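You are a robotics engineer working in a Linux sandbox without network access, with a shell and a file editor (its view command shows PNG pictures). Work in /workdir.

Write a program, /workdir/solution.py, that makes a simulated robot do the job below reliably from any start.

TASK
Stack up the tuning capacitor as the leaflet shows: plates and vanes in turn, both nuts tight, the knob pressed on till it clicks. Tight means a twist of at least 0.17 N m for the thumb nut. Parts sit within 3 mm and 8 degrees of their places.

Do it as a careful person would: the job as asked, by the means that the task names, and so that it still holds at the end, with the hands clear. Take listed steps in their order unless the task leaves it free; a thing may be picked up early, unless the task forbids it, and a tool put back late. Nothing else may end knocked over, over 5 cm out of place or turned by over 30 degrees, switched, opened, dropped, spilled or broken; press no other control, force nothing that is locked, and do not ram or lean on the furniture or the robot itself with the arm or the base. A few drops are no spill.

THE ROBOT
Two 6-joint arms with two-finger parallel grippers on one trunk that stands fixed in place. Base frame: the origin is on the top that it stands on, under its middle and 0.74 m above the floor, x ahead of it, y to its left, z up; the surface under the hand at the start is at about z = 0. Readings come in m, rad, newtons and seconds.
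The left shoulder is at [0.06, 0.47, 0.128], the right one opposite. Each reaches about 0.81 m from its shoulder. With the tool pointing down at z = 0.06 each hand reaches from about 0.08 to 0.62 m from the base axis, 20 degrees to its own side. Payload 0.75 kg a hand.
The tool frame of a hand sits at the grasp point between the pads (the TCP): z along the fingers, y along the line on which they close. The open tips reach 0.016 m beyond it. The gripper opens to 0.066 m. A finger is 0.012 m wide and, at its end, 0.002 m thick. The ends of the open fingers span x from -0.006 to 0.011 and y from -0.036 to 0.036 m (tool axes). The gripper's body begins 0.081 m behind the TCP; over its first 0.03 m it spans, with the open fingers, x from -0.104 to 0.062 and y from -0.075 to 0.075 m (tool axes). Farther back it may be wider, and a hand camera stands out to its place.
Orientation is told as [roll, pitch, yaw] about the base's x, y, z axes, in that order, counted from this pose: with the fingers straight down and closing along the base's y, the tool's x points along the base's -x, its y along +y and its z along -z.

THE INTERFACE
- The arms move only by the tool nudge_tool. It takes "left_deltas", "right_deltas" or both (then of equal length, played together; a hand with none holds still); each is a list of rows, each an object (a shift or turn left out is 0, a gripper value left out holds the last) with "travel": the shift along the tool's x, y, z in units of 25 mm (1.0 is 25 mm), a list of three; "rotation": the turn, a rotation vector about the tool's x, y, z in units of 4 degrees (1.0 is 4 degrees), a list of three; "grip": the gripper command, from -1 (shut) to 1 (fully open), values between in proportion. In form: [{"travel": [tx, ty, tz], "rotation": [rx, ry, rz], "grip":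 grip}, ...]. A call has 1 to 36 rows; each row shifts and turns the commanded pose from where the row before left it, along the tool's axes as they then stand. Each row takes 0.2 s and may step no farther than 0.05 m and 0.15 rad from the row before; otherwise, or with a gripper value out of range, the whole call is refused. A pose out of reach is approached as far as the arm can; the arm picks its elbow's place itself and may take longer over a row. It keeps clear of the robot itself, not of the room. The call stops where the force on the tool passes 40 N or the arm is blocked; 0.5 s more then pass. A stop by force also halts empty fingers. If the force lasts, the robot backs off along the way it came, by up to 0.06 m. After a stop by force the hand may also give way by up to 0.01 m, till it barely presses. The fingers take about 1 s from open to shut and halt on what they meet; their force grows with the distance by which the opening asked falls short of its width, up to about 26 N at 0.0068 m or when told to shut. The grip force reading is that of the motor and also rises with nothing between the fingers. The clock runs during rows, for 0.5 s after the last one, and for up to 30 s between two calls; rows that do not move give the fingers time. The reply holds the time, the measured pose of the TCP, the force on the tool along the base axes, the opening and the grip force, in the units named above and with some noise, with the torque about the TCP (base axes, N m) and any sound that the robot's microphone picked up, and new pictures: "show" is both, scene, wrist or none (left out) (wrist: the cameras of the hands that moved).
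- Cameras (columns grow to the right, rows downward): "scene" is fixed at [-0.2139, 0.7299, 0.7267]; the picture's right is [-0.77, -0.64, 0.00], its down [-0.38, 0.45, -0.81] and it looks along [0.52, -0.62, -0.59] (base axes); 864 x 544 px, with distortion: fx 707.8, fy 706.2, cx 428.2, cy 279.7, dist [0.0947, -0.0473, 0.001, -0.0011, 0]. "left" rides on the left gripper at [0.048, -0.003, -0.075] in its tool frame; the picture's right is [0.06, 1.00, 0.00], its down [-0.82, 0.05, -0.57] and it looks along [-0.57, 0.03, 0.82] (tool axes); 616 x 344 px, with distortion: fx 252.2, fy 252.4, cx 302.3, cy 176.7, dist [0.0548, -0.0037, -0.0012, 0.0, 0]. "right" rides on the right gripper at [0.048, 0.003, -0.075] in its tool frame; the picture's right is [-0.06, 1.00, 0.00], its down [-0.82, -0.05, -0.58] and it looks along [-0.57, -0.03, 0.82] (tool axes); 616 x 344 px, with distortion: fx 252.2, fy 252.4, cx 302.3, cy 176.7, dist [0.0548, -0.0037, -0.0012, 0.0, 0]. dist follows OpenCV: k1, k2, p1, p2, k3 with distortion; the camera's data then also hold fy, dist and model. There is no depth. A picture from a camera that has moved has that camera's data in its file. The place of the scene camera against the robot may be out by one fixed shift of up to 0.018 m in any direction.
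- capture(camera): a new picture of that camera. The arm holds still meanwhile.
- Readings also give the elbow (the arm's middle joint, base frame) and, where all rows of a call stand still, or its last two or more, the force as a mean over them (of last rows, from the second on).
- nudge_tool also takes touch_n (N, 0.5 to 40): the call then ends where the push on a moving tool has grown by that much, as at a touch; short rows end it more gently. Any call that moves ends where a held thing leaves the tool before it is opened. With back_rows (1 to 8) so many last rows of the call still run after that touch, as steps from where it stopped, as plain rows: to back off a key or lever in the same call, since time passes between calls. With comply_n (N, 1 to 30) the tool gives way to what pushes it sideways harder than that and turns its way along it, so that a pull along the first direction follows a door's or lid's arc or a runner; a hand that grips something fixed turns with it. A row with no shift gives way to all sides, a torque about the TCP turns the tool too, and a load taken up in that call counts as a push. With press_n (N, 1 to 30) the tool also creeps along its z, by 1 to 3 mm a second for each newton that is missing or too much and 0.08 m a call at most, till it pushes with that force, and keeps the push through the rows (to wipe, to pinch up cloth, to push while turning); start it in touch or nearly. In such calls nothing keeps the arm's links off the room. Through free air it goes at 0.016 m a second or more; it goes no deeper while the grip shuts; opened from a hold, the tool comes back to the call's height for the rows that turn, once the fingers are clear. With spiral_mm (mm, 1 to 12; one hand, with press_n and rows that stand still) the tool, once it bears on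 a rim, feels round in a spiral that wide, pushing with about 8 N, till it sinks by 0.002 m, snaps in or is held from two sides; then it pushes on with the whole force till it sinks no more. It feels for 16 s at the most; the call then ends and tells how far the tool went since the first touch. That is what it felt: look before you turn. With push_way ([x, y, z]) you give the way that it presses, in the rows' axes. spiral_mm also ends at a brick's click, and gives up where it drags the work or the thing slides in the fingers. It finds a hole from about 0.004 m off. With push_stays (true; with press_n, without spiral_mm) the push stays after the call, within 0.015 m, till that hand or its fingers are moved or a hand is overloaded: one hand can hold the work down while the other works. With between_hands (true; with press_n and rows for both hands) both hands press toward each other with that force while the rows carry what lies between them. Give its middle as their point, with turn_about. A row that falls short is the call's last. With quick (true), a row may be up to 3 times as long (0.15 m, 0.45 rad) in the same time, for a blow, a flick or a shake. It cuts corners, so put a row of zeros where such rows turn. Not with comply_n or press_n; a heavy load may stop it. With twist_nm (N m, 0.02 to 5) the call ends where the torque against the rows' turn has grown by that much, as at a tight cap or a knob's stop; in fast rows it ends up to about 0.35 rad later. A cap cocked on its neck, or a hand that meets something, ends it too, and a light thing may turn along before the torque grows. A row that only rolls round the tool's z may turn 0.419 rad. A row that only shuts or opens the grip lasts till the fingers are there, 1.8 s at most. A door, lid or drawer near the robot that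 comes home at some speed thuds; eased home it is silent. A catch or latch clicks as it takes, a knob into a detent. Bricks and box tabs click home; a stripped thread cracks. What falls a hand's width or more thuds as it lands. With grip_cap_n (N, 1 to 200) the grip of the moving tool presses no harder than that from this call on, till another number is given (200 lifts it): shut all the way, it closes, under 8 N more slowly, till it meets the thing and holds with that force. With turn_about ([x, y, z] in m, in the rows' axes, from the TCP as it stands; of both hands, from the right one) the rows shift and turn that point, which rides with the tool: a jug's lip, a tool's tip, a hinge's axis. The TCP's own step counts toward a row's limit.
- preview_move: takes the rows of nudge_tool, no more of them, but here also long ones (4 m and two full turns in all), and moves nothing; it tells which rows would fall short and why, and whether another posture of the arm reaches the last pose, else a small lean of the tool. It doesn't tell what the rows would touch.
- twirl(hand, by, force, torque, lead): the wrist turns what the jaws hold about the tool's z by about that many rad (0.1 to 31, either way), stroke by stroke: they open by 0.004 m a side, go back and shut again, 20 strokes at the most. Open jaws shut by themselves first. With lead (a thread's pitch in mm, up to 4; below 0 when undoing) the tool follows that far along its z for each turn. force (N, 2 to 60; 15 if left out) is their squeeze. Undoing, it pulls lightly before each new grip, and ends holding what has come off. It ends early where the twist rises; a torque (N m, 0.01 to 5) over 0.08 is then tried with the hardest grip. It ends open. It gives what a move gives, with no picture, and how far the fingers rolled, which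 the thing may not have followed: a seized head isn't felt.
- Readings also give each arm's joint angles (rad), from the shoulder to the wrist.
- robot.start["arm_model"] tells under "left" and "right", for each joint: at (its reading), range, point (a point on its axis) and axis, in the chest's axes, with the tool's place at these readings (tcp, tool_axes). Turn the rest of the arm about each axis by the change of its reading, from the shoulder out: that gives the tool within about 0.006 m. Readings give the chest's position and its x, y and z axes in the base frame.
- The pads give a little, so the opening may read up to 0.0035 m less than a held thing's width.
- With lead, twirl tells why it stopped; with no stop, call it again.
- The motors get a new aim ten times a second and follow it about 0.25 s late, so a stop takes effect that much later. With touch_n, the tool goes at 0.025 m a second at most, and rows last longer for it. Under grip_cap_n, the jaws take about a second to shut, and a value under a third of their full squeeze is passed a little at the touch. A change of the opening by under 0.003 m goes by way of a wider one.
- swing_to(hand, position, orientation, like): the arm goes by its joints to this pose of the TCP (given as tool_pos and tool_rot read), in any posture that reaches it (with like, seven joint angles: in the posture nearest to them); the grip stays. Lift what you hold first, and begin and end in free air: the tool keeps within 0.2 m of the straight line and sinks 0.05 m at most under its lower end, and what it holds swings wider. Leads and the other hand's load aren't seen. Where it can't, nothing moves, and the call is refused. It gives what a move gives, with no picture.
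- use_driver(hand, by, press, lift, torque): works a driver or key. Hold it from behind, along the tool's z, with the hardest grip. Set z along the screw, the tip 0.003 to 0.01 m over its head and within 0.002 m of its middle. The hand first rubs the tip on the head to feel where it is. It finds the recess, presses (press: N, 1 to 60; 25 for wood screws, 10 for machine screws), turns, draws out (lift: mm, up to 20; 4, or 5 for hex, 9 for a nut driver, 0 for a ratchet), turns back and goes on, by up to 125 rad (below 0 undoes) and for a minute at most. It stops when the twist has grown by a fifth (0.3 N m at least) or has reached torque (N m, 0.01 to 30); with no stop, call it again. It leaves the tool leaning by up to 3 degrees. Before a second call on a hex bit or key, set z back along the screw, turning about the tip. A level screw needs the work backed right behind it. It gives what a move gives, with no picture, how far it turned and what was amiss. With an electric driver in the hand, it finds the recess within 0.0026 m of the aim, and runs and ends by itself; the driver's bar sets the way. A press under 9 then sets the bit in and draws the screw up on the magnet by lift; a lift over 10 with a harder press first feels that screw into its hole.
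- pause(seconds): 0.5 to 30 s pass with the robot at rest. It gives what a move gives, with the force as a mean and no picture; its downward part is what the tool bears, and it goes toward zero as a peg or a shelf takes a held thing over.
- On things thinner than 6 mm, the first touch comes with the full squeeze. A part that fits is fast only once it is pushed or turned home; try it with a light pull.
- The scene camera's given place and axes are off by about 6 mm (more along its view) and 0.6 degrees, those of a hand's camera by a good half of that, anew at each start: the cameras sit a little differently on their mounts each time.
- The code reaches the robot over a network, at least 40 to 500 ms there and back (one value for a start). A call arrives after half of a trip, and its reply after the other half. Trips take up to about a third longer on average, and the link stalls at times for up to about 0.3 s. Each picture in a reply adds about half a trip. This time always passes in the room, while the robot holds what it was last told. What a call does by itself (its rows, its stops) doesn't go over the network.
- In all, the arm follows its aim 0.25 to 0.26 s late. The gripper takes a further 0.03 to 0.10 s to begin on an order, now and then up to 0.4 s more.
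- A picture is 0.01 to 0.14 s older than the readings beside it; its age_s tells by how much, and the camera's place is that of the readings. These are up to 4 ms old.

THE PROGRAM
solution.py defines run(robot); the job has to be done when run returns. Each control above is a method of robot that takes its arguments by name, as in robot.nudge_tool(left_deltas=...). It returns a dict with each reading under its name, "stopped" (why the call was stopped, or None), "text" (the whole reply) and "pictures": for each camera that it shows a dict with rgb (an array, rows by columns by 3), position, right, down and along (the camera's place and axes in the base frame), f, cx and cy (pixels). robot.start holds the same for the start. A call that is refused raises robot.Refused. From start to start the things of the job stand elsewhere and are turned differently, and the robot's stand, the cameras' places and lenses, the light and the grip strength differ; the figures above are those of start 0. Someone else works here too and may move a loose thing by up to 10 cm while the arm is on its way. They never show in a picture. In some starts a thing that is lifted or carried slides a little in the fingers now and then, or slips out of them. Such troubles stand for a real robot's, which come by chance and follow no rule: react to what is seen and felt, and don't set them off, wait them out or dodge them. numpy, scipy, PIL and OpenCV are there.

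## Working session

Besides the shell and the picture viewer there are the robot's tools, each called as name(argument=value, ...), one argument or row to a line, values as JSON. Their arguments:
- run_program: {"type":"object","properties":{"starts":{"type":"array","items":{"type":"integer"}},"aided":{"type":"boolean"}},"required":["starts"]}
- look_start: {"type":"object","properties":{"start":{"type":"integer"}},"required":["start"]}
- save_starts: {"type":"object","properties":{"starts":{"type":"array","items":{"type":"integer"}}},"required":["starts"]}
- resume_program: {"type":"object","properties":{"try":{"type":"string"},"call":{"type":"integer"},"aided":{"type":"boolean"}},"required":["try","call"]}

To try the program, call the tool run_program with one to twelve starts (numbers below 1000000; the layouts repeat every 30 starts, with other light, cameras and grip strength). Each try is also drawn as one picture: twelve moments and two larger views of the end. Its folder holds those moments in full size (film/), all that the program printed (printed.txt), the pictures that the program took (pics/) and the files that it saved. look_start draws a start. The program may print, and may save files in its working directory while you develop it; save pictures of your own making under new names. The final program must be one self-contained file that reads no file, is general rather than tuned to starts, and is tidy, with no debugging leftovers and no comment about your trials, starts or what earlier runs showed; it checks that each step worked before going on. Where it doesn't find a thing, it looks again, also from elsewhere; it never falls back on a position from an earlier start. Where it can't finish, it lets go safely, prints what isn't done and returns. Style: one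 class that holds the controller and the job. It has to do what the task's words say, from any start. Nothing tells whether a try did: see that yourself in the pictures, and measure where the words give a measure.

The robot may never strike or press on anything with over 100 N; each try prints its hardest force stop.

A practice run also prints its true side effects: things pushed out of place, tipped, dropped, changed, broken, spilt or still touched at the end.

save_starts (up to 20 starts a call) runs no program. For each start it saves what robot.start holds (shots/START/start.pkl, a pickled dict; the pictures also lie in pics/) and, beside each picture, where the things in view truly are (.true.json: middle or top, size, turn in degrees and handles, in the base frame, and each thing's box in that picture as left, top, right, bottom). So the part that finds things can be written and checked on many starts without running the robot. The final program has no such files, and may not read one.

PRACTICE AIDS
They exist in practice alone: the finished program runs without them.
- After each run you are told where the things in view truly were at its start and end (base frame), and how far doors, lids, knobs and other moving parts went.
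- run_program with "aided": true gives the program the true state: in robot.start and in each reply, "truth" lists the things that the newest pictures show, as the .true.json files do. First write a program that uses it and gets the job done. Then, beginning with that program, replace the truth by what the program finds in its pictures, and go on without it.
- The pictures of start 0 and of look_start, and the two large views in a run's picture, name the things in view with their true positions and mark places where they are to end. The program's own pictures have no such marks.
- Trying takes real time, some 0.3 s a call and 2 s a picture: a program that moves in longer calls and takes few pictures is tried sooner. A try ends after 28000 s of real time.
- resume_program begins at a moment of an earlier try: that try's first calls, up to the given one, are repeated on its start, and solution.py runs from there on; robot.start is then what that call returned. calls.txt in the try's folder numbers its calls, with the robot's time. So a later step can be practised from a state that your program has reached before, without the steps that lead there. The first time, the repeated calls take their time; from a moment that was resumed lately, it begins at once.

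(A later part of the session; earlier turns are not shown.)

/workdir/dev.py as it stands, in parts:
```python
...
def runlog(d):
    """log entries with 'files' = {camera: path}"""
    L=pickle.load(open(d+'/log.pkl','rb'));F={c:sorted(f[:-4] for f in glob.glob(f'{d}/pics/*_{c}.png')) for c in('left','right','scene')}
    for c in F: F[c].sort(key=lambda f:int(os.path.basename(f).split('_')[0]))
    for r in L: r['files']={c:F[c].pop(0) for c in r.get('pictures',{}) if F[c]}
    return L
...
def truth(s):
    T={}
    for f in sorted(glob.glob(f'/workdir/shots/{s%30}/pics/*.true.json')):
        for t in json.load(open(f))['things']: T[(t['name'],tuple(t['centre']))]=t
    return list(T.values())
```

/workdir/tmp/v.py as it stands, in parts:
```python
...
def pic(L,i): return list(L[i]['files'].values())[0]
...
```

```bash
cd /workdir && cat src/o_hand.py src/p_mount.py
```

```text
    # ------------------------------------------------------------ picking up

    def mounting(self, arm, step, held, width):
        """The best turn of a part that sits at held in the hand for going on at step; None if there is none."""
        kind, best = step.kind, None
        for angle in np.arange(12) * np.pi / 6 if kind.round else (0,):
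            seated = self.base @ step.seat @ pose(rot_z(angle)) @ inv(held)
            lean = np.arccos(np.clip(-seated[2, 2], -1, 1))
            tips = apply(inv(self.base @ step.seat) @ seated, fingertips(width))
            off_axis = norm(held[:2, 3] + held[:2, 2] * kind.middle[2])
            if lean > kind.most_lean or tips[:, 2].min() < -0.007 or ((kind is NUT or kind is KNOB) and off_axis > 0.004):
                return None
            poses = [shift(z=z) @ seated for z in np.linspace(0, step.mouth + 0.012 - step.seat[2, 3], 4)]
            readings = [readings_for(arm, T) for T in poses]
            if any(q is None for q in readings):
                continue
            pins = apply(self.base, PINS)
            gap = min(hand_gap(T, width + extra, pins) for T in poses for extra in (0, 0.008))
            room = min(self.clearance(arm, q, width + 0.01, with_base=False) for q in readings[::3])
            if gap > 0.001 and room > 0.005:
                q = readings[-1]
                cost = 300 * max(0, 0.005 - gap) + 0.1 * abs(q[5]) + 3 * max(0, 0.75 - q[2]) + 3 * max(0, abs(q[5]) - 2.7)
                if best is None or cost < best.cost:
                    best = Record(cost=cost, angle=angle)
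        return best

    def grasp_options(self, part):
        """All grips of a part, each with the leans that the hand may take, cheapest first."""
        kind, options = part.kind, []
        for index, grip in enumerate(kind.grips):
            upright = part.T @ grip.T
            contact = np.array([0.003 * (not kind.round), 0, grip.contact])
            slope = -np.arcsin(np.clip(upright[2, 1], -1, 1))
            for level, pitch in itertools.product((0, 0.5, 1) if abs(slope) > 0.06 else (0,), PITCHES):
                T = turned_about(upright, contact, turn((-level * slope, 0, 0)) @ rot_y(pitch))
                lean = np.arccos(np.clip(-T[2, 2], -1, 1))
                opening = min(OPEN, grip.width + (0.014 if kind.round else 0.012))
                sunk = max(0.0, lowest_point(part) - apply(T, fingertips(opening))[:, 2].min())
                cost = (3 * abs(pitch) + 2 * abs(level * slope) + 1.5 * lean + 250 * sunk + grip.cost
                        + 2 * part.tried.count(index))
                if lean < 1.1:
                    options.append(Record(T=T, index=index, width=grip.width, opening=opening, cost=cost))
        return sorted(options, key=lambda option: option.cost)

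    def plan_grasp(self, part, step, arms):
        """The best grasp of a part; with a step, one that lets the part go on there directly is preferred."""
        others = [apply(p.T, p.kind.points[::3]) for p in self.parts
                  if p is not part and norm(p.T[:3, 3] - part.T[:3, 3]) < 0.2]
        others = np.vstack([apply(self.base, PINS), apply(self.base, BASE.points), *others])
        best = None
        for option in self.grasp_options(part):
            if best is not None and option.cost > best.total:
                break
            for arm in arms:
                ends = [readings_for(arm, option.T @ shift(z=z)) for z in (0.004, -0.035)]
                if any(q is None for q in ends):
                    continue
                room = min(self.clearance(arm, q, option.opening, with_base=False) for q in ends)
                gap = min(hand_gap(option.T @ shift(z=z), option.opening, others) for z in (0, -0.02))
                if room < 0.002:
                    continue
                q = ends[1]
                total = (option.cost + 60 * max(0, 0.02 - room) + 400 * max(0, 0.004 - gap) + 0.1 * abs(q[5])
                         + 3 * max(0, 0.75 - q[2]) + 0.15 * norm(q - arm.q) + self.landing_cost(part, option))
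                if step is not None and (best is None or total < best.total):
                    mounting = self.mounting(arm, step, inv(option.T) @ part.T, option.width)
                    total += 4 if mounting is None else mounting.cost
                if best is None or total < best.total:
                    best = Record(**vars(option), arm=arm, total=total)
        if best: self.say('grasp', best.arm.hand, best.index, round(best.cost, 2), round(best.total, 2), np.arccos(-best.T[2, 2]) / DEG)  #dbg
        return best

    def landing_cost(self, part, option):
        """Grows with the share of the fingertips that would come down on something that lies on the mat."""
        tips = apply(option.T, np.vstack([fingertips(option.opening + extra) for extra in (-0.004, 0.004, 0.01)]))
        if part.view is None or lowest_point(part) > 0.005:
            return 0.0
        return 2 * np.mean((mat_at(part.view, tips * (1, 1, 0)) < 0) & (tips[:, 2] < 0.01))

    def approach(self, plan):
        """The pose, backed off along the fingers, from which the hand goes in."""
        for back in (0.075, 0.055):
            q = readings_for(plan.arm, plan.T @ shift(z=-back))
            if q is not None and self.clearance(plan.arm, q, plan.opening) > 0.005:
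                return plan.T @ shift(z=-back)
        return plan.T @ shift(z=-0.035)

    def pick(self, part, step=None):
        """Looks at a part from close by and picks it up; gives the arm that holds it, or None."""
        plan = self.plan_grasp(part, step, self.arms)
        for look in range(4):
            if plan is None:
                part.tried += [None] * 3
                return None
            before = plan
            self.make_way(plan.arm)
            view = self.look(plan.arm, readings_for(plan.arm, self.approach(plan)), grip=OPEN)
            if not self.sight_part(view, part):
                self.lose(part, plan.arm)
                return None
            plan = self.plan_grasp(part, step, self.arms if look < 2 else [plan.arm])
            if plan is not None and plan.arm is before.arm and norm(turn_of(inv(before.T) @ plan.T)) < 0.3:
                return plan.arm if self.grasp(part, plan) else None
        part.tried.append(None)
        return None

    def grasp(self, part, plan):
        """Goes in from the approach, shuts the fingers and lifts; tells whether the part came along."""
        arm, kind = plan.arm, part.kind
        held = inv(plan.T) @ part.T
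        self.slide(arm, true_tool(arm, arm.q), plan.T @ shift(z=-0.03), grip=plan.opening, still=2, show='wrist')
        before = apply(part.T, kind.middle)
        if not self.sight_part(self.wrist_view(arm, self.reply), part) and not kind.round:
            self.slide(arm, true_tool(arm, arm.q), self.approach(plan))
            self.lose(part, arm)
            return False
        moved = apply(part.T, kind.middle) - before
        goal = shift(*moved) @ plan.T
        above = goal @ shift(z=-0.022)
        if norm(moved) > 0.008 or readings_for(arm, above) is None:
            self.slide(arm, true_tool(arm, arm.q), self.approach(plan))
            return False
        self.settle(arm, readings_for(arm, above), np.array([(0, 0, TIP)]), kind.aim_within)
        self.descend(arm, above, goal @ shift(z=kind.press))
        T = true_tool(arm, arm.q)
        self.say('at grasp', moved * 1e3, twist_of(inv(goal) @ T) * 1e3, self.reply[arm.hand + '_force'])  #dbg
        self.set_grip(arm, 0)
        part.tried.append(plan.index)
        self.say('shut', arm.width, plan.width)  #dbg
        if abs(arm.width - plan.width + 0.0015) < 0.0045:
            arm.load = Record(kind=kind, part=part, T=held, width=arm.width)
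            self.parts = [other for other in self.parts if other is not part]
        else:
            self.set_grip(arm, plan.opening)
        self.slide(arm, T, self.approach(plan), show='none' if arm.load is None else 'wrist', still=2)
        return arm.load is not None and self.check_load(arm, 0.004) is not None

    def descend(self, arm, start, end, step=0.005, **options):
        """Goes on from a settled pose along a line, keeping the aim's offset so that no joint stirs needlessly."""
        count = int(np.ceil(norm(end[:3, 3] - start[:3, 3]) / step + 1e-9))
        first = readings_for(arm, start)
        readings = [readings_for(arm, between(start, end, share)) for share in np.arange(1, count + 1) / count]
        aims = [arm.aim + q - first - 2 * LAG * np.clip((first - q) / 0.006, 0, 1) for q in readings if q is not None]
        return self.send(arm, aims, **options)

    def check_load(self, arm, doubt):
        """Measures the carried part anew and gives the view; a part that is gone or unclear is given up."""
        view = self.wrist_view(arm, self.reply) if arm.hand in (self.reply.get('pictures') or ()) else self.look(arm)
        if arm.width < arm.load.width - 0.012 or arm.width < 0.004:
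            part, arm.load = arm.load.part, None
            part.T = shift(*true_tool(arm, arm.q)[:2, 3])
            self.lose(part, arm)
        elif self.inspect_load(view, doubt) or self.inspect_load(view, 0.01):
            return view
        else:
            self.put_down(arm)
        return None

    def lose(self, part, arm):
        self.say('LOST', part.kind.name)  #dbg
        self.parts = [other for other in self.parts if other is not part]

    # ------------------------------------------------------------ putting down

    def free_spots(self, arm, radius, keep_off):
        """Places on the bare mat with room for a thing of this radius, the handiest first."""
        room = cv2.distanceTransform(self.mat.astype(np.uint8), cv2.DIST_L2, 3)[::5, ::5].ravel() * CELL
        spots = GRID[::5, ::5].reshape(-1, 3)
        for part in self.parts:
            room = np.minimum(room, np.linalg.norm(spots - apply(part.T, part.kind.middle), axis=1) - part.kind.radius)
        for centre in (self.base[:3, 3], *keep_off):
            room = np.minimum(room, np.linalg.norm(spots - centre, axis=1) - 0.11)
        cost = (np.linalg.norm(spots - true_tool(arm, arm.q)[:3, 3] * (1, 1, 0), axis=1)
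                + 4 * np.maximum(0, np.abs(np.hypot(*(spots - arm.shoulder)[:, :2].T) - 0.37) - 0.11)
                + 15 * np.maximum(0, radius + 0.022 - room) + 3 * np.maximum(0, 0.09 - self.beyond_room(spots + 0.05 * UP)))
        return spots[np.argsort(cost)[:150]]

    def plan_put_down(self, arm, keep_off):
        """The tool's pose that sets the carried part on the mat as level as the hand's bulk allows."""
        load = arm.load
        level = inv(load.T)[:3, :3]
        lean = turn_of(align(level[:, 2], -UP))
        for most in (0.6, 0.45, 0.3, 0.0):
            rot = turn(unit(lean) * max(0.0, norm(lean) - most)) @ level
            lowest = min(lowest_point(Record(kind=load.kind, T=pose(rot) @ load.T)), (fingertips(load.width) @ rot[2]).min())
            middle = rot @ apply(load.T, load.kind.middle) * (1, 1, 0)
            for spot in self.free_spots(arm, load.kind.radius, keep_off)[::3 if most else 1]:
                found = []
                for heading in np.arange(12) * np.pi / 6:
                    T = flat(*spot[:2], heading) @ pose(rot, -middle - lowest * UP)
                    ends = [readings_for(arm, shift(z=z) @ T) for z in (-0.003, 0.05)]
                    if all(q is not None and self.clearance(arm, q) > 0.004 for q in ends):
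                        found.append((norm(ends[1] - arm.q), T))
                if found:
                    return min(found, key=lambda item: item[0])[1]
        return None

    def put_down(self, arm, keep_off=()):
        """Sets the carried part flat on a free piece of the mat, to be gripped anew from there."""
        load, T = arm.load, self.plan_put_down(arm, keep_off)
        self.say('put down', load.kind.name, T is not None and T[:3, 3])  #dbg
        if T is None:
            raise Unfinished(f'there is no place to put the {load.kind.name} down')
        if self.travel(arm, readings_for(arm, shift(z=0.05) @ T), still=0):
            self.slide(arm, shift(z=0.05) @ T, shift(z=-0.002) @ T, step=0.007)
        T = true_tool(arm, arm.q)
        self.set_grip(arm, load.width + 0.014)
        arm.load = None
        self.slide(arm, T, shift(z=0.06) @ T, still=0)
        rests = T @ load.T
        self.parts.append(new_part(load.kind, flat(*rests[:2, 3], yaw_of(rests))))

    # ------------------------------------------------------------ putting parts on

    def mount(self, arm, step):
        """Threads the carried part onto its pins, brings it home and lets go; tells whether it is seated."""
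        seat = self.thread(arm, step)
        if seat is None:
            return False
        load = arm.load
        if step.kind is NUT:
            self.tighten(arm, seat)
        else:
            self.lower(arm, step, seat)
        if step.kind is KNOB:
            self.press_home(arm)
        self.release(arm, step)
        return self.check_seat(arm, step, load.part)

    def thread(self, arm, step):
        """Gets the carried part started on its pins; gives its seat as this arm feels it, or None."""
        load, kind = arm.load, step.kind
        rise, angle = step.mouth - step.seat[2, 3], None

        def tool_at(height):
            return seat @ shift(z=rise + height) @ inv(load.T)

        for attempt in range(7):
            mounting = self.mounting(arm, step, load.T, load.width)
            if mounting is None:
                break
            if attempt == 0:
                angle = mounting.angle
                seat = self.base @ step.seat @ pose(rot_z(angle))
                high = readings_for(arm, tool_at(0.03))
                self.travel(arm, readings_for(arm, tool_at(0.012)) - (0, 0.035, 0, 0, 0, 0) if high is None else high, still=0)
            self.slide(arm, true_tool(arm, arm.q), tool_at(0.011), still=2, show='wrist')
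            view = self.check_load(arm, 0.002)
            if view is None:
                return None
            base = self.base_below(view)
            if base is None:
                base = self.base
            seat = base @ step.seat @ pose(rot_z(angle))
            aside = shift(*(0.0009 * (attempt > 1) * rot_z(2.4 * attempt)[:, 0]))
            q = readings_for(arm, aside @ tool_at(0))
            if q is None:
                break
            dip = np.array([0, 1 / norm(tool_at(0)[:2, 3] - arm.shoulder[:2]), 0, 0, 0, 0])
            self.settle(arm, q - 0.006 * dip, apply(load.T, kind.holes), kind.aim_within / 2)
            before = load.T
            self.say('over', self.offsets(arm, seat @ shift(z=rise)))  #dbg
            self.send(arm, [arm.aim + kind.plunge * dip], stride=0.003, still=2, show='wrist')
            if self.check_load(arm, 0.002) is None:
                return None
            holes = apply(inv(seat @ shift(z=rise)) @ true_tool(arm, arm.q) @ load.T, kind.holes)
            tipped = norm(np.cross(before[:3, 2], load.T[:3, 2]))
            self.say('plunged', self.offsets(arm, seat @ shift(z=rise)), tipped, self.reply[arm.hand + '_force'])  #dbg
            if holes[:, 2].max() < -kind.started and tipped < 0.06 + 0.06 * kind.round:
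                return seat
            self.send(arm, [arm.aim - (kind.plunge + 0.018) * dip], stride=0.005, still=0)
        self.put_down(arm)
        return None

    def offsets(self, arm, T):  #dbg
        return (apply(inv(T) @ true_tool(arm, arm.q) @ arm.load.T, arm.load.kind.holes) - arm.load.kind.holes).ravel() * 1e3  #dbg

    def lower(self, arm, step, seat):
        """Lets a started part down to its seat, in stages, so that a catch on the way is felt before it hurts."""
        def height():
            return apply(inv(seat) @ true_tool(arm, arm.q) @ arm.load.T, step.kind.holes)[:, 2].mean()

        def go(a, b):
            return self.slide(arm, *(seat @ shift(z=z) @ inv(arm.load.T) for z in (a, b)), step=0.006)

        goals = [-0.002]
        if step.kind is VANE and step.seat[2, 3] < SQUARE_TOP - 0.015:
            goals.insert(0, SQUARE_TOP - 0.011 - step.seat[2, 3])
        for goal in goals:
            for attempt in range(4):
                go(height(), goal)
                self.say('lowered', goal, self.offsets(arm, seat), self.reply[arm.hand + '_force'])  #dbg
                if height() < max(goal, 0) + 0.0065 or step.kind is KNOB:
                    break
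                go(height(), height() + 0.008)

    def release(self, arm, step):
        """Opens as wide as the pins allow and draws the hand up; the reply then holds a picture of the stack."""
        T, pins, width = true_tool(arm, arm.q), apply(self.base, PINS), arm.load.width
        extra = max((0.016, 0.012, 0.009), key=lambda e: min(hand_gap(T, width + e, pins), 0.002) + e / 10)
        self.set_grip(arm, width + extra)
        arm.load = None
        self.slide(arm, T, shift(z=SHAFT_TOP + 0.045 - T[2, 3]) @ T, still=0)

    def check_seat(self, arm, step, part):
        self.send(arm, [], still=2, grip=OPEN, show='wrist')
        view = self.wrist_view(arm, self.reply)
        base = self.base_below(view)
        seat = inv(view.T) @ (self.base if base is None else base) @ step.seat
        fits = []
        for z in np.arange(0, step.mouth + 0.004 - step.seat[2, 3], 0.003):
            fit = fit_shape(view, step.kind.shape, seat @ shift(z=z), (0.0006, 0.0006, 0.003, 0.04, 0.04, 0.05), (3, 2, 1.5))
            fits.append(fit)
        fit = max(fits, key=lambda fit: fit.score)
        self.say('SEAT', step.kind.name, fit.score, fit.count, twist_of(inv(seat) @ fit.T) * 1e3, [round(f.score, 2) for f in fits])  #dbg
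        return True
```

```bash
cd /workdir && cat dev.py tmp/v.py b.sh exp/dbg.py exp/e7.py exp/e9.py exp/e10.py tmp/t2.py
```

```text
import os; os.environ['OMP_NUM_THREADS']='1'; os.environ['OPENBLAS_NUM_THREADS']='1'
import glob,json,pickle,sys,time
sys.path.insert(0,'/workdir')
from mont import mont
for _f in sorted(glob.glob('/workdir/src/*.py')):
    if os.path.basename(_f)<'m': exec(compile(open(_f).read(),_f,'exec'))
_j=''.join(open(f).read() for f in sorted(glob.glob('/workdir/src/*.py')) if os.path.basename(f)>='m')
if _j: open('/workdir/tmp/JOB.py','w').write(_j);exec(compile(_j,'/workdir/tmp/JOB.py','exec'))
np.set_printoptions(linewidth=200,suppress=True,precision=4)
def loadpic(path):
    p=json.load(open(path+'.json'));p['rgb']=cv2.imread(path+'.png')[...,::-1].copy();return p
def load(path): return view_of(loadpic(path))
def runlog(d):
    """log entries with 'files' = {camera: path}"""
    L=pickle.load(open(d+'/log.pkl','rb'));F={c:sorted(f[:-4] for f in glob.glob(f'{d}/pics/*_{c}.png')) for c in('left','right','scene')}
    for c in F: F[c].sort(key=lambda f:int(os.path.basename(f).split('_')[0]))
    for r in L: r['files']={c:F[c].pop(0) for c in r.get('pictures',{}) if F[c]}
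    return L
def draw(v,items,sc=3,crop=True,pad=8):
    im=cv2.resize(v.rgb[...,::-1],None,fx=sc,fy=sc,interpolation=cv2.INTER_CUBIC);A=[]
    for k,(S,T,*cov) in enumerate(items):
        _,uv,_=seen_edges(v,S,T,*cov);A.append(uv)
        for u in (uv+.5)*sc-.5: cv2.circle(im,tuple((u*8).round().astype(int)),7,[(255,0,255),(255,255,0),(0,0,255),(255,0,0)][k%4],-1,cv2.LINE_AA,3)
    uv=np.vstack(A) if A else []
    if crop and len(uv):
        a=np.maximum((uv.min(0)-pad)*sc,0).astype(int);b=((uv.max(0)+pad)*sc).astype(int);im=im[a[1]:b[1],a[0]:b[0]]
    return im
def truth(s):
    T={}
    for f in sorted(glob.glob(f'/workdir/shots/{s%30}/pics/*.true.json')):
        for t in json.load(open(f))['things']: T[(t['name'],tuple(t['centre']))]=t
    return list(T.values())
exec(open('dev.py').read())
def crop(f,c,r=45,sc=3):
    im=cv2.imread(f+'.png');im=cv2.copyMakeBorder(im,r,r,r,r,0);x,y=map(int,c);return cv2.resize(im[y:y+2*r,x:x+2*r],None,fx=sc,fy=sc,interpolation=cv2.INTER_CUBIC)
def pic(L,i): return list(L[i]['files'].values())[0]
def jobof(L):
    j=CapacitorJob.__new__(CapacitorJob);j.say=lambda *a:None;j.stack=[];j.parts=[];j.base=None
    j.arms=[Record(hand=h,shoulder=np.array([.06,.47*s,.128]),side=s,errors=np.zeros(21),load=None,seat=inv(read_pose(L[0],h))@load(L[0]['files'][h]).T) for h,s in(('left',1),('right',-1))]
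    return j
def viewat(j,L,i,errors=None):
    r=L[i];h=list(r['files'])[0];a=j.arms[h=='right'];a.errors=(errors or r['state']['errors'])[h];k=i
    while h+'_tool_pos' not in L[k]: k-=1
    a.q=inverse(a.shoulder,read_pose(L[k],h));a.width=L[k][h+'_grip_width'];j.base=r['state']['base']
    return j.wrist_view(a,{'pictures':{h:loadpic(r['files'][h])}})
def nearest(v,r,name):
    T=[t for t in r['truth'] if t['name']==name]
    return min(T,key=lambda t:norm(t['centre']-v.T[:3,3])) if T else None
def joint(V,Ts,make,par,free,sig,reaches=(3,2,2,1.5,1.5,1.5)):
    par=dict(par);Ts=list(Ts);T0=list(Ts)
    for reach in reaches:
        S=make(par);Sk=[make({**par,k:par[k]+.01}) for k in free];H=np.eye(len(free))*1.;g=np.zeros(len(free));R=[]
        for i,v in enumerate(V):
            Ts[i]=T=fit_shape(v,S,Ts[i],sig,(reach,),prior=T0[i]).T;eye=inv(T)[:3,3]
            P,tg,seen=outline(S,eye);pl=apply(T,P);uv=project(v,pl);seen&=shows(v,uv);al=project(v,pl+tg@T[:3,:3].T*1e-4)-uv;al/=np.linalg.norm(al,axis=1)[:,None]+1e-9
            P,uv,n=P[seen],uv[seen],np.c_[al[seen,1],-al[seen,0]];off,st=find_edges(v,uv,n,np.ceil(reach),.6*reach)
            J=((np.array([project(v,apply(T@twist(d),P)) for d in np.eye(6)*1e-5])-uv)*n).sum(2).T/1e-5
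            K=((np.array([project(v,apply(T,outline(s,eye)[0][seen])) for s in Sk])-uv)*n).sum(2).T/.01
            w=np.minimum(st/15,1)/(1+(off/(.35*reach))**2)**2/.25;A=np.linalg.inv(J.T@(w[:,None]*J)+np.diag(1/np.square(sig)));B=K.T@(w[:,None]*J)
            pr=J.T@(w*off)-twist_of(inv(T0[i])@T)/np.square(sig)
            H+=K.T@(w[:,None]*K)-B@A@B.T;g+=K.T@(w*off)-B@A@pr;R.append(off[st>0])
        x=np.linalg.solve(H,g)*1.3
        for k,d in zip(free,x): par[k]+=d
    sd=np.sqrt(np.diag(np.linalg.inv(H)))
    print(' '.join(f'{k}={par[k]:.2f}({s:.2f})' for k,s in zip(free,sd)),'mad',np.median(np.abs(np.concatenate(R))).round(3))
    return par,Ts
#!/bin/bash
cd /workdir; cat src/*.py exp/dbg.py exp/$1.py > solution.py; python3 -m py_compile solution.py


import pickle, time
class Spy:
    def __init__(s,r): s.r=r;s.start=r.start;s.Refused=r.Refused;s.log=[dict(r.start,tag='start')];s.tag='';s.extra={};s.txt=open('trace.txt','w');s.t0=time.time();s.np=0;s.truth={};s.job=None
    def __getattr__(s,n):
        def f(**k):
            r=getattr(s.r,n)(**k);e=dict(r,tag=s.tag,call=n,args={a:b for a,b in k.items() if 'deltas' not in a},**s.extra)
            if e.get('pictures'): e['pictures']={c:{k:v for k,v in p.items() if k!='rgb'} for c,p in e['pictures'].items()};s.np+=1
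            if getattr(s,'job',None): e['state']=dict(errors={a.hand:a.errors for a in s.job.arms},base=s.job.base,load={a.hand:a.load and (a.load.kind.name,a.load.T) for a in s.job.arms})
            s.log.append(e)
            for k in r:
                if 'sound' in k or 'hear' in k: s.say('SOUND',k,r[k])
            if n not in('nudge_tool','swing_to','capture'): s.say('TEXT',' | '.join(l for l in r['text'].split('\n') if not l.startswith(('left_','right_','chest'))))
            for t in r.get('truth') or []: s.truth[(t['name'],tuple(t['centre']))]=t
            return r
        return f
    def say(s,*a):
        def fm(x):
            if isinstance(x,(tuple,list)): return '('+' '.join(map(fm,x))+')'
            if isinstance(x,np.ndarray): return '['+' '.join((f'{v:.1f}' if np.abs(x).max()>.99 else f'{v:.4f}') for v in x.ravel())+']'
            if isinstance(x,float): return f'{x:.4f}' if abs(x)<.1 else f'{x:.2f}'
            return str(x)
        s.txt.write(f'{len(s.log)-1} {s.log[-1].get("t",0):.0f}s '+' '.join(map(fm,a))+'\n');s.txt.flush()
    def save(s):
        s.say('real time',time.time()-s.t0,'cpu',time.process_time(),'pictures',s.np)
        s.log[0]['pictures']={c:{} for c in s.log[0].get('pictures',{})}
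        pickle.dump(s.log,open('log.pkl','wb'))
np.set_printoptions(linewidth=200,suppress=True,precision=4)
CapacitorJob.say=lambda self,*a: self.robot.say(*a)
KINDS={'notched plate':PLATE,'brass vane':VANE,'ceramic end plate':END_PLATE,'red collar':COLLAR,'thumb nut':NUT,'fluted black knob':KNOB}
def true_parts(T):
    out=[]
    for t in T:
        if t['name'] in KINDS:
            k=KINDS[t['name']];R=rot_z(t['yaw']*DEG);m=k.middle*[1,1,0]+[0,0,t['size'][2]/2]
            p=new_part(k,pose(R,t['centre']-R@m));p.tilt=t['tilt']
            if not any(o.kind is k and norm(o.T[:3,3]-p.T[:3,3])<.01 for o in out): out.append(p)
    return out

def resumed(robot,folder,call):
    L=pickle.load(open('/workdir/runs/'+folder+'/log.pkl','rb'));st=L[call]['state'];n=int(folder.split('start')[1])
    first=dict(L[0]);first['pictures']={}
    import json,glob
    for h in('left','right'):
        f=sorted(glob.glob(f'/workdir/runs/{folder}/pics/000_{h}.json'))[0];p=json.load(open(f));p['rgb']=cv2.imread(f[:-4]+'png')[...,::-1].copy();first['pictures'][h]=p
    spy=Spy(robot);spy.start=first;j=CapacitorJob(spy);spy.job=j;j.note(robot.start);j.base=st['base'];j.marks=[j.base];j.leaflet=flat(.6,0,0)
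    for a in j.arms:
        a.errors=st['errors'][a.hand];a.aim=a.q;l=st['load'][a.hand]
        if l:
            k=[k for k in KINDS.values() if k.name==l[0]][0];a.load=Record(kind=k,T=l[1],width=a.width,part=new_part(k,np.eye(4)))
    return spy,j
def near_truth(j,names,r=.07):
    return [(t['name'][:7],np.array(t['centre'])*1e3,t['yaw'],t['tilt']) for t in j.robot.log[-1].get('truth',[]) if t['name'] in names and norm(np.subtract(t['centre'][:2],j.base[:2,3]))<r]
def near_truth(j,names):
    return [(t['name'][:7],t['centre'],t['yaw'],t['tilt']) for t in j.reply.get('truth',[]) if t['name'] in names and norm(np.subtract(t['centre'][:2],j.base[:2,3]))<.07]
def tighten(j,arm):
    for by in (6.3,12.6,31,31,31,31):
        z=true_tool(arm,arm.q)[2,3]
        j.note(j.robot.twirl(hand=arm.hand,by=by,lead=1.0,torque=.25));arm.aim,arm.aim_known=arm.q,False;text=j.reply['text'];st=j.reply['stopped']
        j.say('twirled',by,(true_tool(arm,arm.q)[2,3]-z)*1e3,arm.q,arm.width,j.reply[arm.hand+'_force'])
        j.robot.capture(camera=arm.hand);j.say([(t['centre'],t['yaw'],t['tilt']) for t in j.robot.log[-1]['truth'] if t['name']=='thumb nut'])
        if st: break
def press_home(j,arm):
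    for n in (10,20,30):
        j.send(arm,[],still=8,press_n=n,show='wrist');arm.aim,arm.aim_known=arm.q,False
        j.say('pressed',n,true_tool(arm,arm.q)[2,3]*1e3,j.reply[arm.hand+'_force'],near_truth(j,['fluted black knob']),j.reply['text'][-200:])
        if 'click' in j.reply['text']: break
CapacitorJob.tighten=tighten;CapacitorJob.press_home=press_home
def run(robot):
    import traceback
    spy=Spy(robot);j=CapacitorJob(spy);spy.job=j;L,R=j.arms
    try:
        spy.tag='survey';views=j.survey(L)+j.survey(R);j.map_table(views);spy.tag='calib'
        T=list(spy.truth.values());b=[t for t in T if t['name']=='capacitor base'][0];j.base=flat(*b['centre'][:2],b['yaw']*DEG);j.marks=[j.base]
        j.calibrate(R,5,.025);j.make_way(L);j.calibrate(L,5,.025);j.map_table(views)
        j.parts=true_parts(T);j.say([(p.kind.name,p.T[:3,3],p.tilt) for p in j.parts])
        for n,step in enumerate(assembly_steps()):
            spy.tag=f'step{n}'
            for attempt in range(5):
                j.say('=====',n,step.kind.name,attempt)
                C=[p for p in j.parts if p.kind is step.kind]
                if not C:
                    j.make_way(L);j.park(L);C=[p for p in true_parts(spy.capture(camera='scene')['truth']) if p.kind is step.kind and norm(p.T[:2,3]-j.base[:2,3])>.07];j.parts+=C
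                part=min(C,key=lambda p:len(p.tried)+tilt_of(p.T));arm=j.pick(part,step)
                if arm is not None and j.mount(arm,step): break
            else: break
            j.stack.append(step);j.say('TRUTH',sorted(near_truth(j,KINDS),key=lambda t:t[1][2])[-2:])
        j.park(L);j.park(R)
    except Exception: j.say(traceback.format_exc())
    finally: spy.save()
def roll(j,arm,to,grip,step=.4,**o):
    n=int(np.ceil(abs(to-arm.aim[5])/step))
    rows=([{'grip':float(2*grip/OPEN-1)}] if grip is not None else [])+[{'rotation':[0,0,(to-arm.aim[5])/n/(4*DEG)]}]*n
    j.note(j.robot.nudge_tool(**{arm.hand+'_deltas':rows},**o));arm.aim=np.r_[arm.aim[:5],arm.q[5] if j.reply['stopped'] else to]
    return not j.reply['stopped']
def tighten(j,arm,seat):
    N=['thumb nut'];h=arm.hand
    def log(w): j.say(w,round(arm.q[5],3),round(arm.aim[5],3),(inv(seat)@true_tool(arm,arm.q))[:3,3]*1e3,round(arm.width,4),near_truth(j,N),j.reply[h+'_force'],j.reply[h+'_wrist_torque'],j.reply[h+'_grasp_force'])
    log('start');j.set_grip(arm,.034)
    q=[q for q in (readings_for(arm,seat@shift(z=.002)@g.T) for g in NUT.grips) if q is not None][0];q[5]=arm.q[5]
    j.move(arm,[q],stride=.004);log('centred')
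    first=not hasattr(j,'did');j.did=1
    for k in range(6 if first else 10):
        roll(j,arm,-2.75,.034);log('back')
        ok=roll(j,arm,2.75,0,twist_nm=.15,show='wrist');log('turned')
        if not ok: break
    roll(j,arm,-2.75,.034,show='wrist');log('back');j.set_grip(arm,0)
    if first:
        n=0
        for k in range(40):
            t=abs(j.reply[h+'_wrist_torque'][2]);d=.4 if t<.11 else .1
            if arm.aim[5]>2.5: roll(j,arm,-2.75,.034);j.set_grip(arm,0)
            roll(j,arm,arm.aim[5]+d,None,show='wrist');log('step');n+=t>.11
            if n>13: break
    else:
        for tw in (.1,.2):
            roll(j,arm,arm.aim[5]+1.5,0,step=.1,twist_nm=tw,show='wrist');log('slow')
def press_home(j,arm):
    for n in (8,14,20,30):
        j.send(arm,[],still=8,press_n=n,show='wrist');arm.aim,arm.aim_known=arm.q,False
        j.say('pressed',n,true_tool(arm,arm.q)[2,3]*1e3,j.reply[arm.hand+'_force'],near_truth(j,['fluted black knob']),' | '.join(l for l in j.reply['text'].split('\n') if not l.startswith(('left_','right_','chest'))),[k for k in j.reply if not k.startswith(('left_','right_'))])
        if 'click' in j.reply['text']: break
CapacitorJob.tighten=tighten;CapacitorJob.press_home=press_home
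def run(robot):
    import traceback
    spy,j=resumed(robot,'012_start9',246);steps=assembly_steps();j.stack=steps[:10];R=j.arms[1]
    L=pickle.load(open('/workdir/runs/012_start9/log.pkl','rb'));T=[t for r in L[:17] for t in r.get('truth',[])]
    j.parts=[p for p in true_parts(T) if p.kind is KNOB or p.kind is NUT and p.T[0,3]>.43 and abs(p.T[1,3]-.07)<.02];j.mat[60:170,230:290]=True
    try:
        R.load.T=pose(DOWN,R.load.T[:3,3]);j.look(R);j.check_load(R,.004);j.say(R.load.T[:3,3]*1e3);j.mount(R,steps[10]);j.stack=steps[:11]
        for step in steps[11:]:
            for attempt in range(3):
                j.say('=====',step.kind.name,attempt)
                part=[p for p in j.parts if p.kind is step.kind][0];arm=j.pick(part,step)
                if arm is not None and j.mount(arm,step): break
            j.stack.append(step)
        for a in j.arms: j.park(a)
    except Exception: j.say(traceback.format_exc())
    finally: spy.save()
def roll(j,arm,to,grip,step=.4,**o):
    n=int(np.ceil(abs(to-arm.aim[5])/step))
    rows=([{'grip':float(2*grip/OPEN-1)}] if grip is not None else [])+[{'rotation':[0,0,(to-arm.aim[5])/n/(4*DEG)]}]*n
    j.note(j.robot.nudge_tool(**{arm.hand+'_deltas':rows},**o));arm.aim=arm.q.copy() if j.reply['stopped'] else np.r_[arm.aim[:5],to]
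    return not j.reply['stopped']
def run(robot):
    import traceback
    spy,j=resumed(robot,'012_start9',246);steps=assembly_steps();j.stack=steps[:10];arm=j.arms[1];arm.load=None;h='right';N=['thumb nut']
    seat=shift(.0005,.0003)@j.base@steps[10].seat
    def log(w): j.say(w,'q5 %.3f'%arm.q[5],(inv(true_tool(arm,arm.q))@seat)[:3,3]*1e3,round(arm.width,4),[t[2] for t in near_truth(j,N)],j.reply[h+'_force'],j.reply[h+'_wrist_torque'][2])
    def centre(x,z,w=.036,grip=0):
        j.set_grip(arm,w)
        q=min([q for q in (readings_for(arm,seat@shift(z=z-.0203)@g.T@shift(-x)) for g in NUT.grips) if q is not None],key=lambda q:abs(q[5]))
        j.move(arm,[q],stride=.02)
        if grip is not None: j.set_grip(arm,grip)
    def strokes(w,n,d=.3,**o):
        log(w)
        for k in range(n): roll(j,arm,arm.aim[5]+d,None,step=.15,show='wrist' if k==n-1 or o else 'none',**o);log('  ')
    try:
        j.set_grip(arm,.034);j.swing(arm,arm.q)
        centre(.002,.022);strokes('plain',1,1.2)
        def down(f):
            centre(.002,.021,w=.031,grip=None);j.send(arm,[],still=8,press_n=f);log('down')
        down(5)
        for tw in (.03,.06): roll(j,arm,arm.aim[5]+.5,None,step=.1,twist_nm=tw,press_n=5);log(f'open {tw}')
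        for tw,f in ((.12,5),(.17,5),(.22,5),(.27,5),(.27,10),(.33,10),(.45,10)):
            j.swing(arm,arm.q);down(f);j.set_grip(arm,0);log(f'grip {tw}');roll(j,arm,arm.aim[5]+1.3,None,step=.12,twist_nm=tw,press_n=f,show='wrist');log('   ')
    except Exception: j.say(traceback.format_exc())
    finally: spy.save()
exec(open('tmp/v.py').read())
KINDS={'notched plate':PLATE,'brass vane':VANE,'ceramic end plate':END_PLATE,'red collar':COLLAR,'thumb nut':NUT,'fluted black knob':KNOB,'capacitor base':BASE}
for d in sys.argv[1:]:
    L=runlog('runs/'+d);s=int(d.split('start')[1]);j=jobof(L);I=[i for i,r in enumerate(L) if r['tag']=='survey' and r['files']]
    E=L[40]['state']['errors'];TT=[t for t in truth(s)+[t for r in L[:17] for t in r.get('truth',[])] if t['name'] in KINDS]
    for i in I:
        v=viewat(j,L,i,E);j.base=None;t0=time.time();A=from_above(v);ok=(A.clear>0)
        def who(p): 
            t=min(TT,key=lambda t:norm(np.subtract(t['centre'][:2],p[:2])));return t['name'][-6:] if norm(np.subtract(t['centre'][:2],p[:2]))<.02 else '-'
        out=[]
        for k in(BASE,END_PLATE,PLATE,VANE):
            out.append(k.name+': '+' '.join(f'{who(apply(c.T,k.middle))}:{c.merit:.2f}' for c in likely_places(A,k,ok,4)))
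        out.append('blobs: '+' '.join(f'{who(c.T[:3,3])}:{c.merit:.2f}' for c in likely_blobs(A,ok,14)))
        print(i,A.clear.shape,round(time.time()-t0,1),' | '.join(out))
```

```bash
cd /workdir && cat mont.py && rm -f tmp/m1.png && python3 - <<'E'
exec(open('tmp/v.py').read())
L=runlog('runs/012_start27');I=[i for i,r in enumerate(L) if r['tag']=='survey' and r['files']]
ims=[cv2.imread(pic(L,i)+'.png') for i in I]
print(I,[L[i]['t'] for i in I])
cv2.imwrite('tmp/m1.png',np.vstack([np.hstack(ims[k:k+3]) for k in range(0,12,3)]))
from collections import Counter
for s in (0,3,7,11): print(s,Counter(t['name'] for t in truth(s)))
E
```

```text
import sys,cv2,numpy as np
def mont(files,out,cols=2,scale=1.0,labels=None):
    ims=[cv2.imread(f) if isinstance(f,str) else f for f in files]
    ims=[cv2.resize(i,None,fx=scale,fy=scale,interpolation=cv2.INTER_AREA if scale<1 else cv2.INTER_CUBIC) for i in ims]
    h=max(i.shape[0] for i in ims);w=max(i.shape[1] for i in ims)
    rows=(len(ims)+cols-1)//cols
    M=np.zeros((rows*h,cols*w,3),np.uint8)
    for k,i in enumerate(ims):
        i=i.copy()
        lab=labels[k] if labels else (files[k][-28:] if isinstance(files[k],str) else str(k))
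        cv2.putText(i,lab,(4,14),0,0.45,(0,0,255),1)
        M[k//cols*h:k//cols*h+i.shape[0],k%cols*w:k%cols*w+i.shape[1]]=i
    cv2.imwrite(out,M)
if __name__=='__main__':
    mont(sys.argv[4:],sys.argv[1],int(sys.argv[2]),float(sys.argv[3]))
[4, 5, 6, 7, 8, 9, 11, 12, 13, 14, 15, 16] [6.7, 9.4, 11.3, 14.7, 18.2, 20.2, 28.3, 30.3, 33.8, 37.2, 39.1, 41.8]
0 Counter({'notched plate': 4, 'brass vane': 4, 'thumb nut': 2, 'capacitor base': 1, 'ceramic end plate': 1, 'red collar': 1, 'fluted black knob': 1, 'yellow test lead': 1, 'red test lead': 1})
3 Counter({'notched plate': 4, 'brass vane': 4, 'thumb nut': 2, 'capacitor base': 1, 'ceramic end plate': 1, 'red collar': 1, 'fluted black knob': 1, 'vane board': 1, 'leaflet': 1})
7 Counter({'notched plate': 4, 'brass vane': 4, 'thumb nut': 2, 'capacitor base': 1, 'ceramic end plate': 1, 'red collar': 1, 'fluted black knob': 1, 'red test lead': 1, 'yellow test lead': 1})
11 Counter({'notched plate': 4, 'brass vane': 4, 'thumb nut': 2, 'capacitor base': 1, 'ceramic end plate': 1, 'red collar': 1, 'fluted black knob': 1, 'plate board': 1, 'vane board': 1})
```

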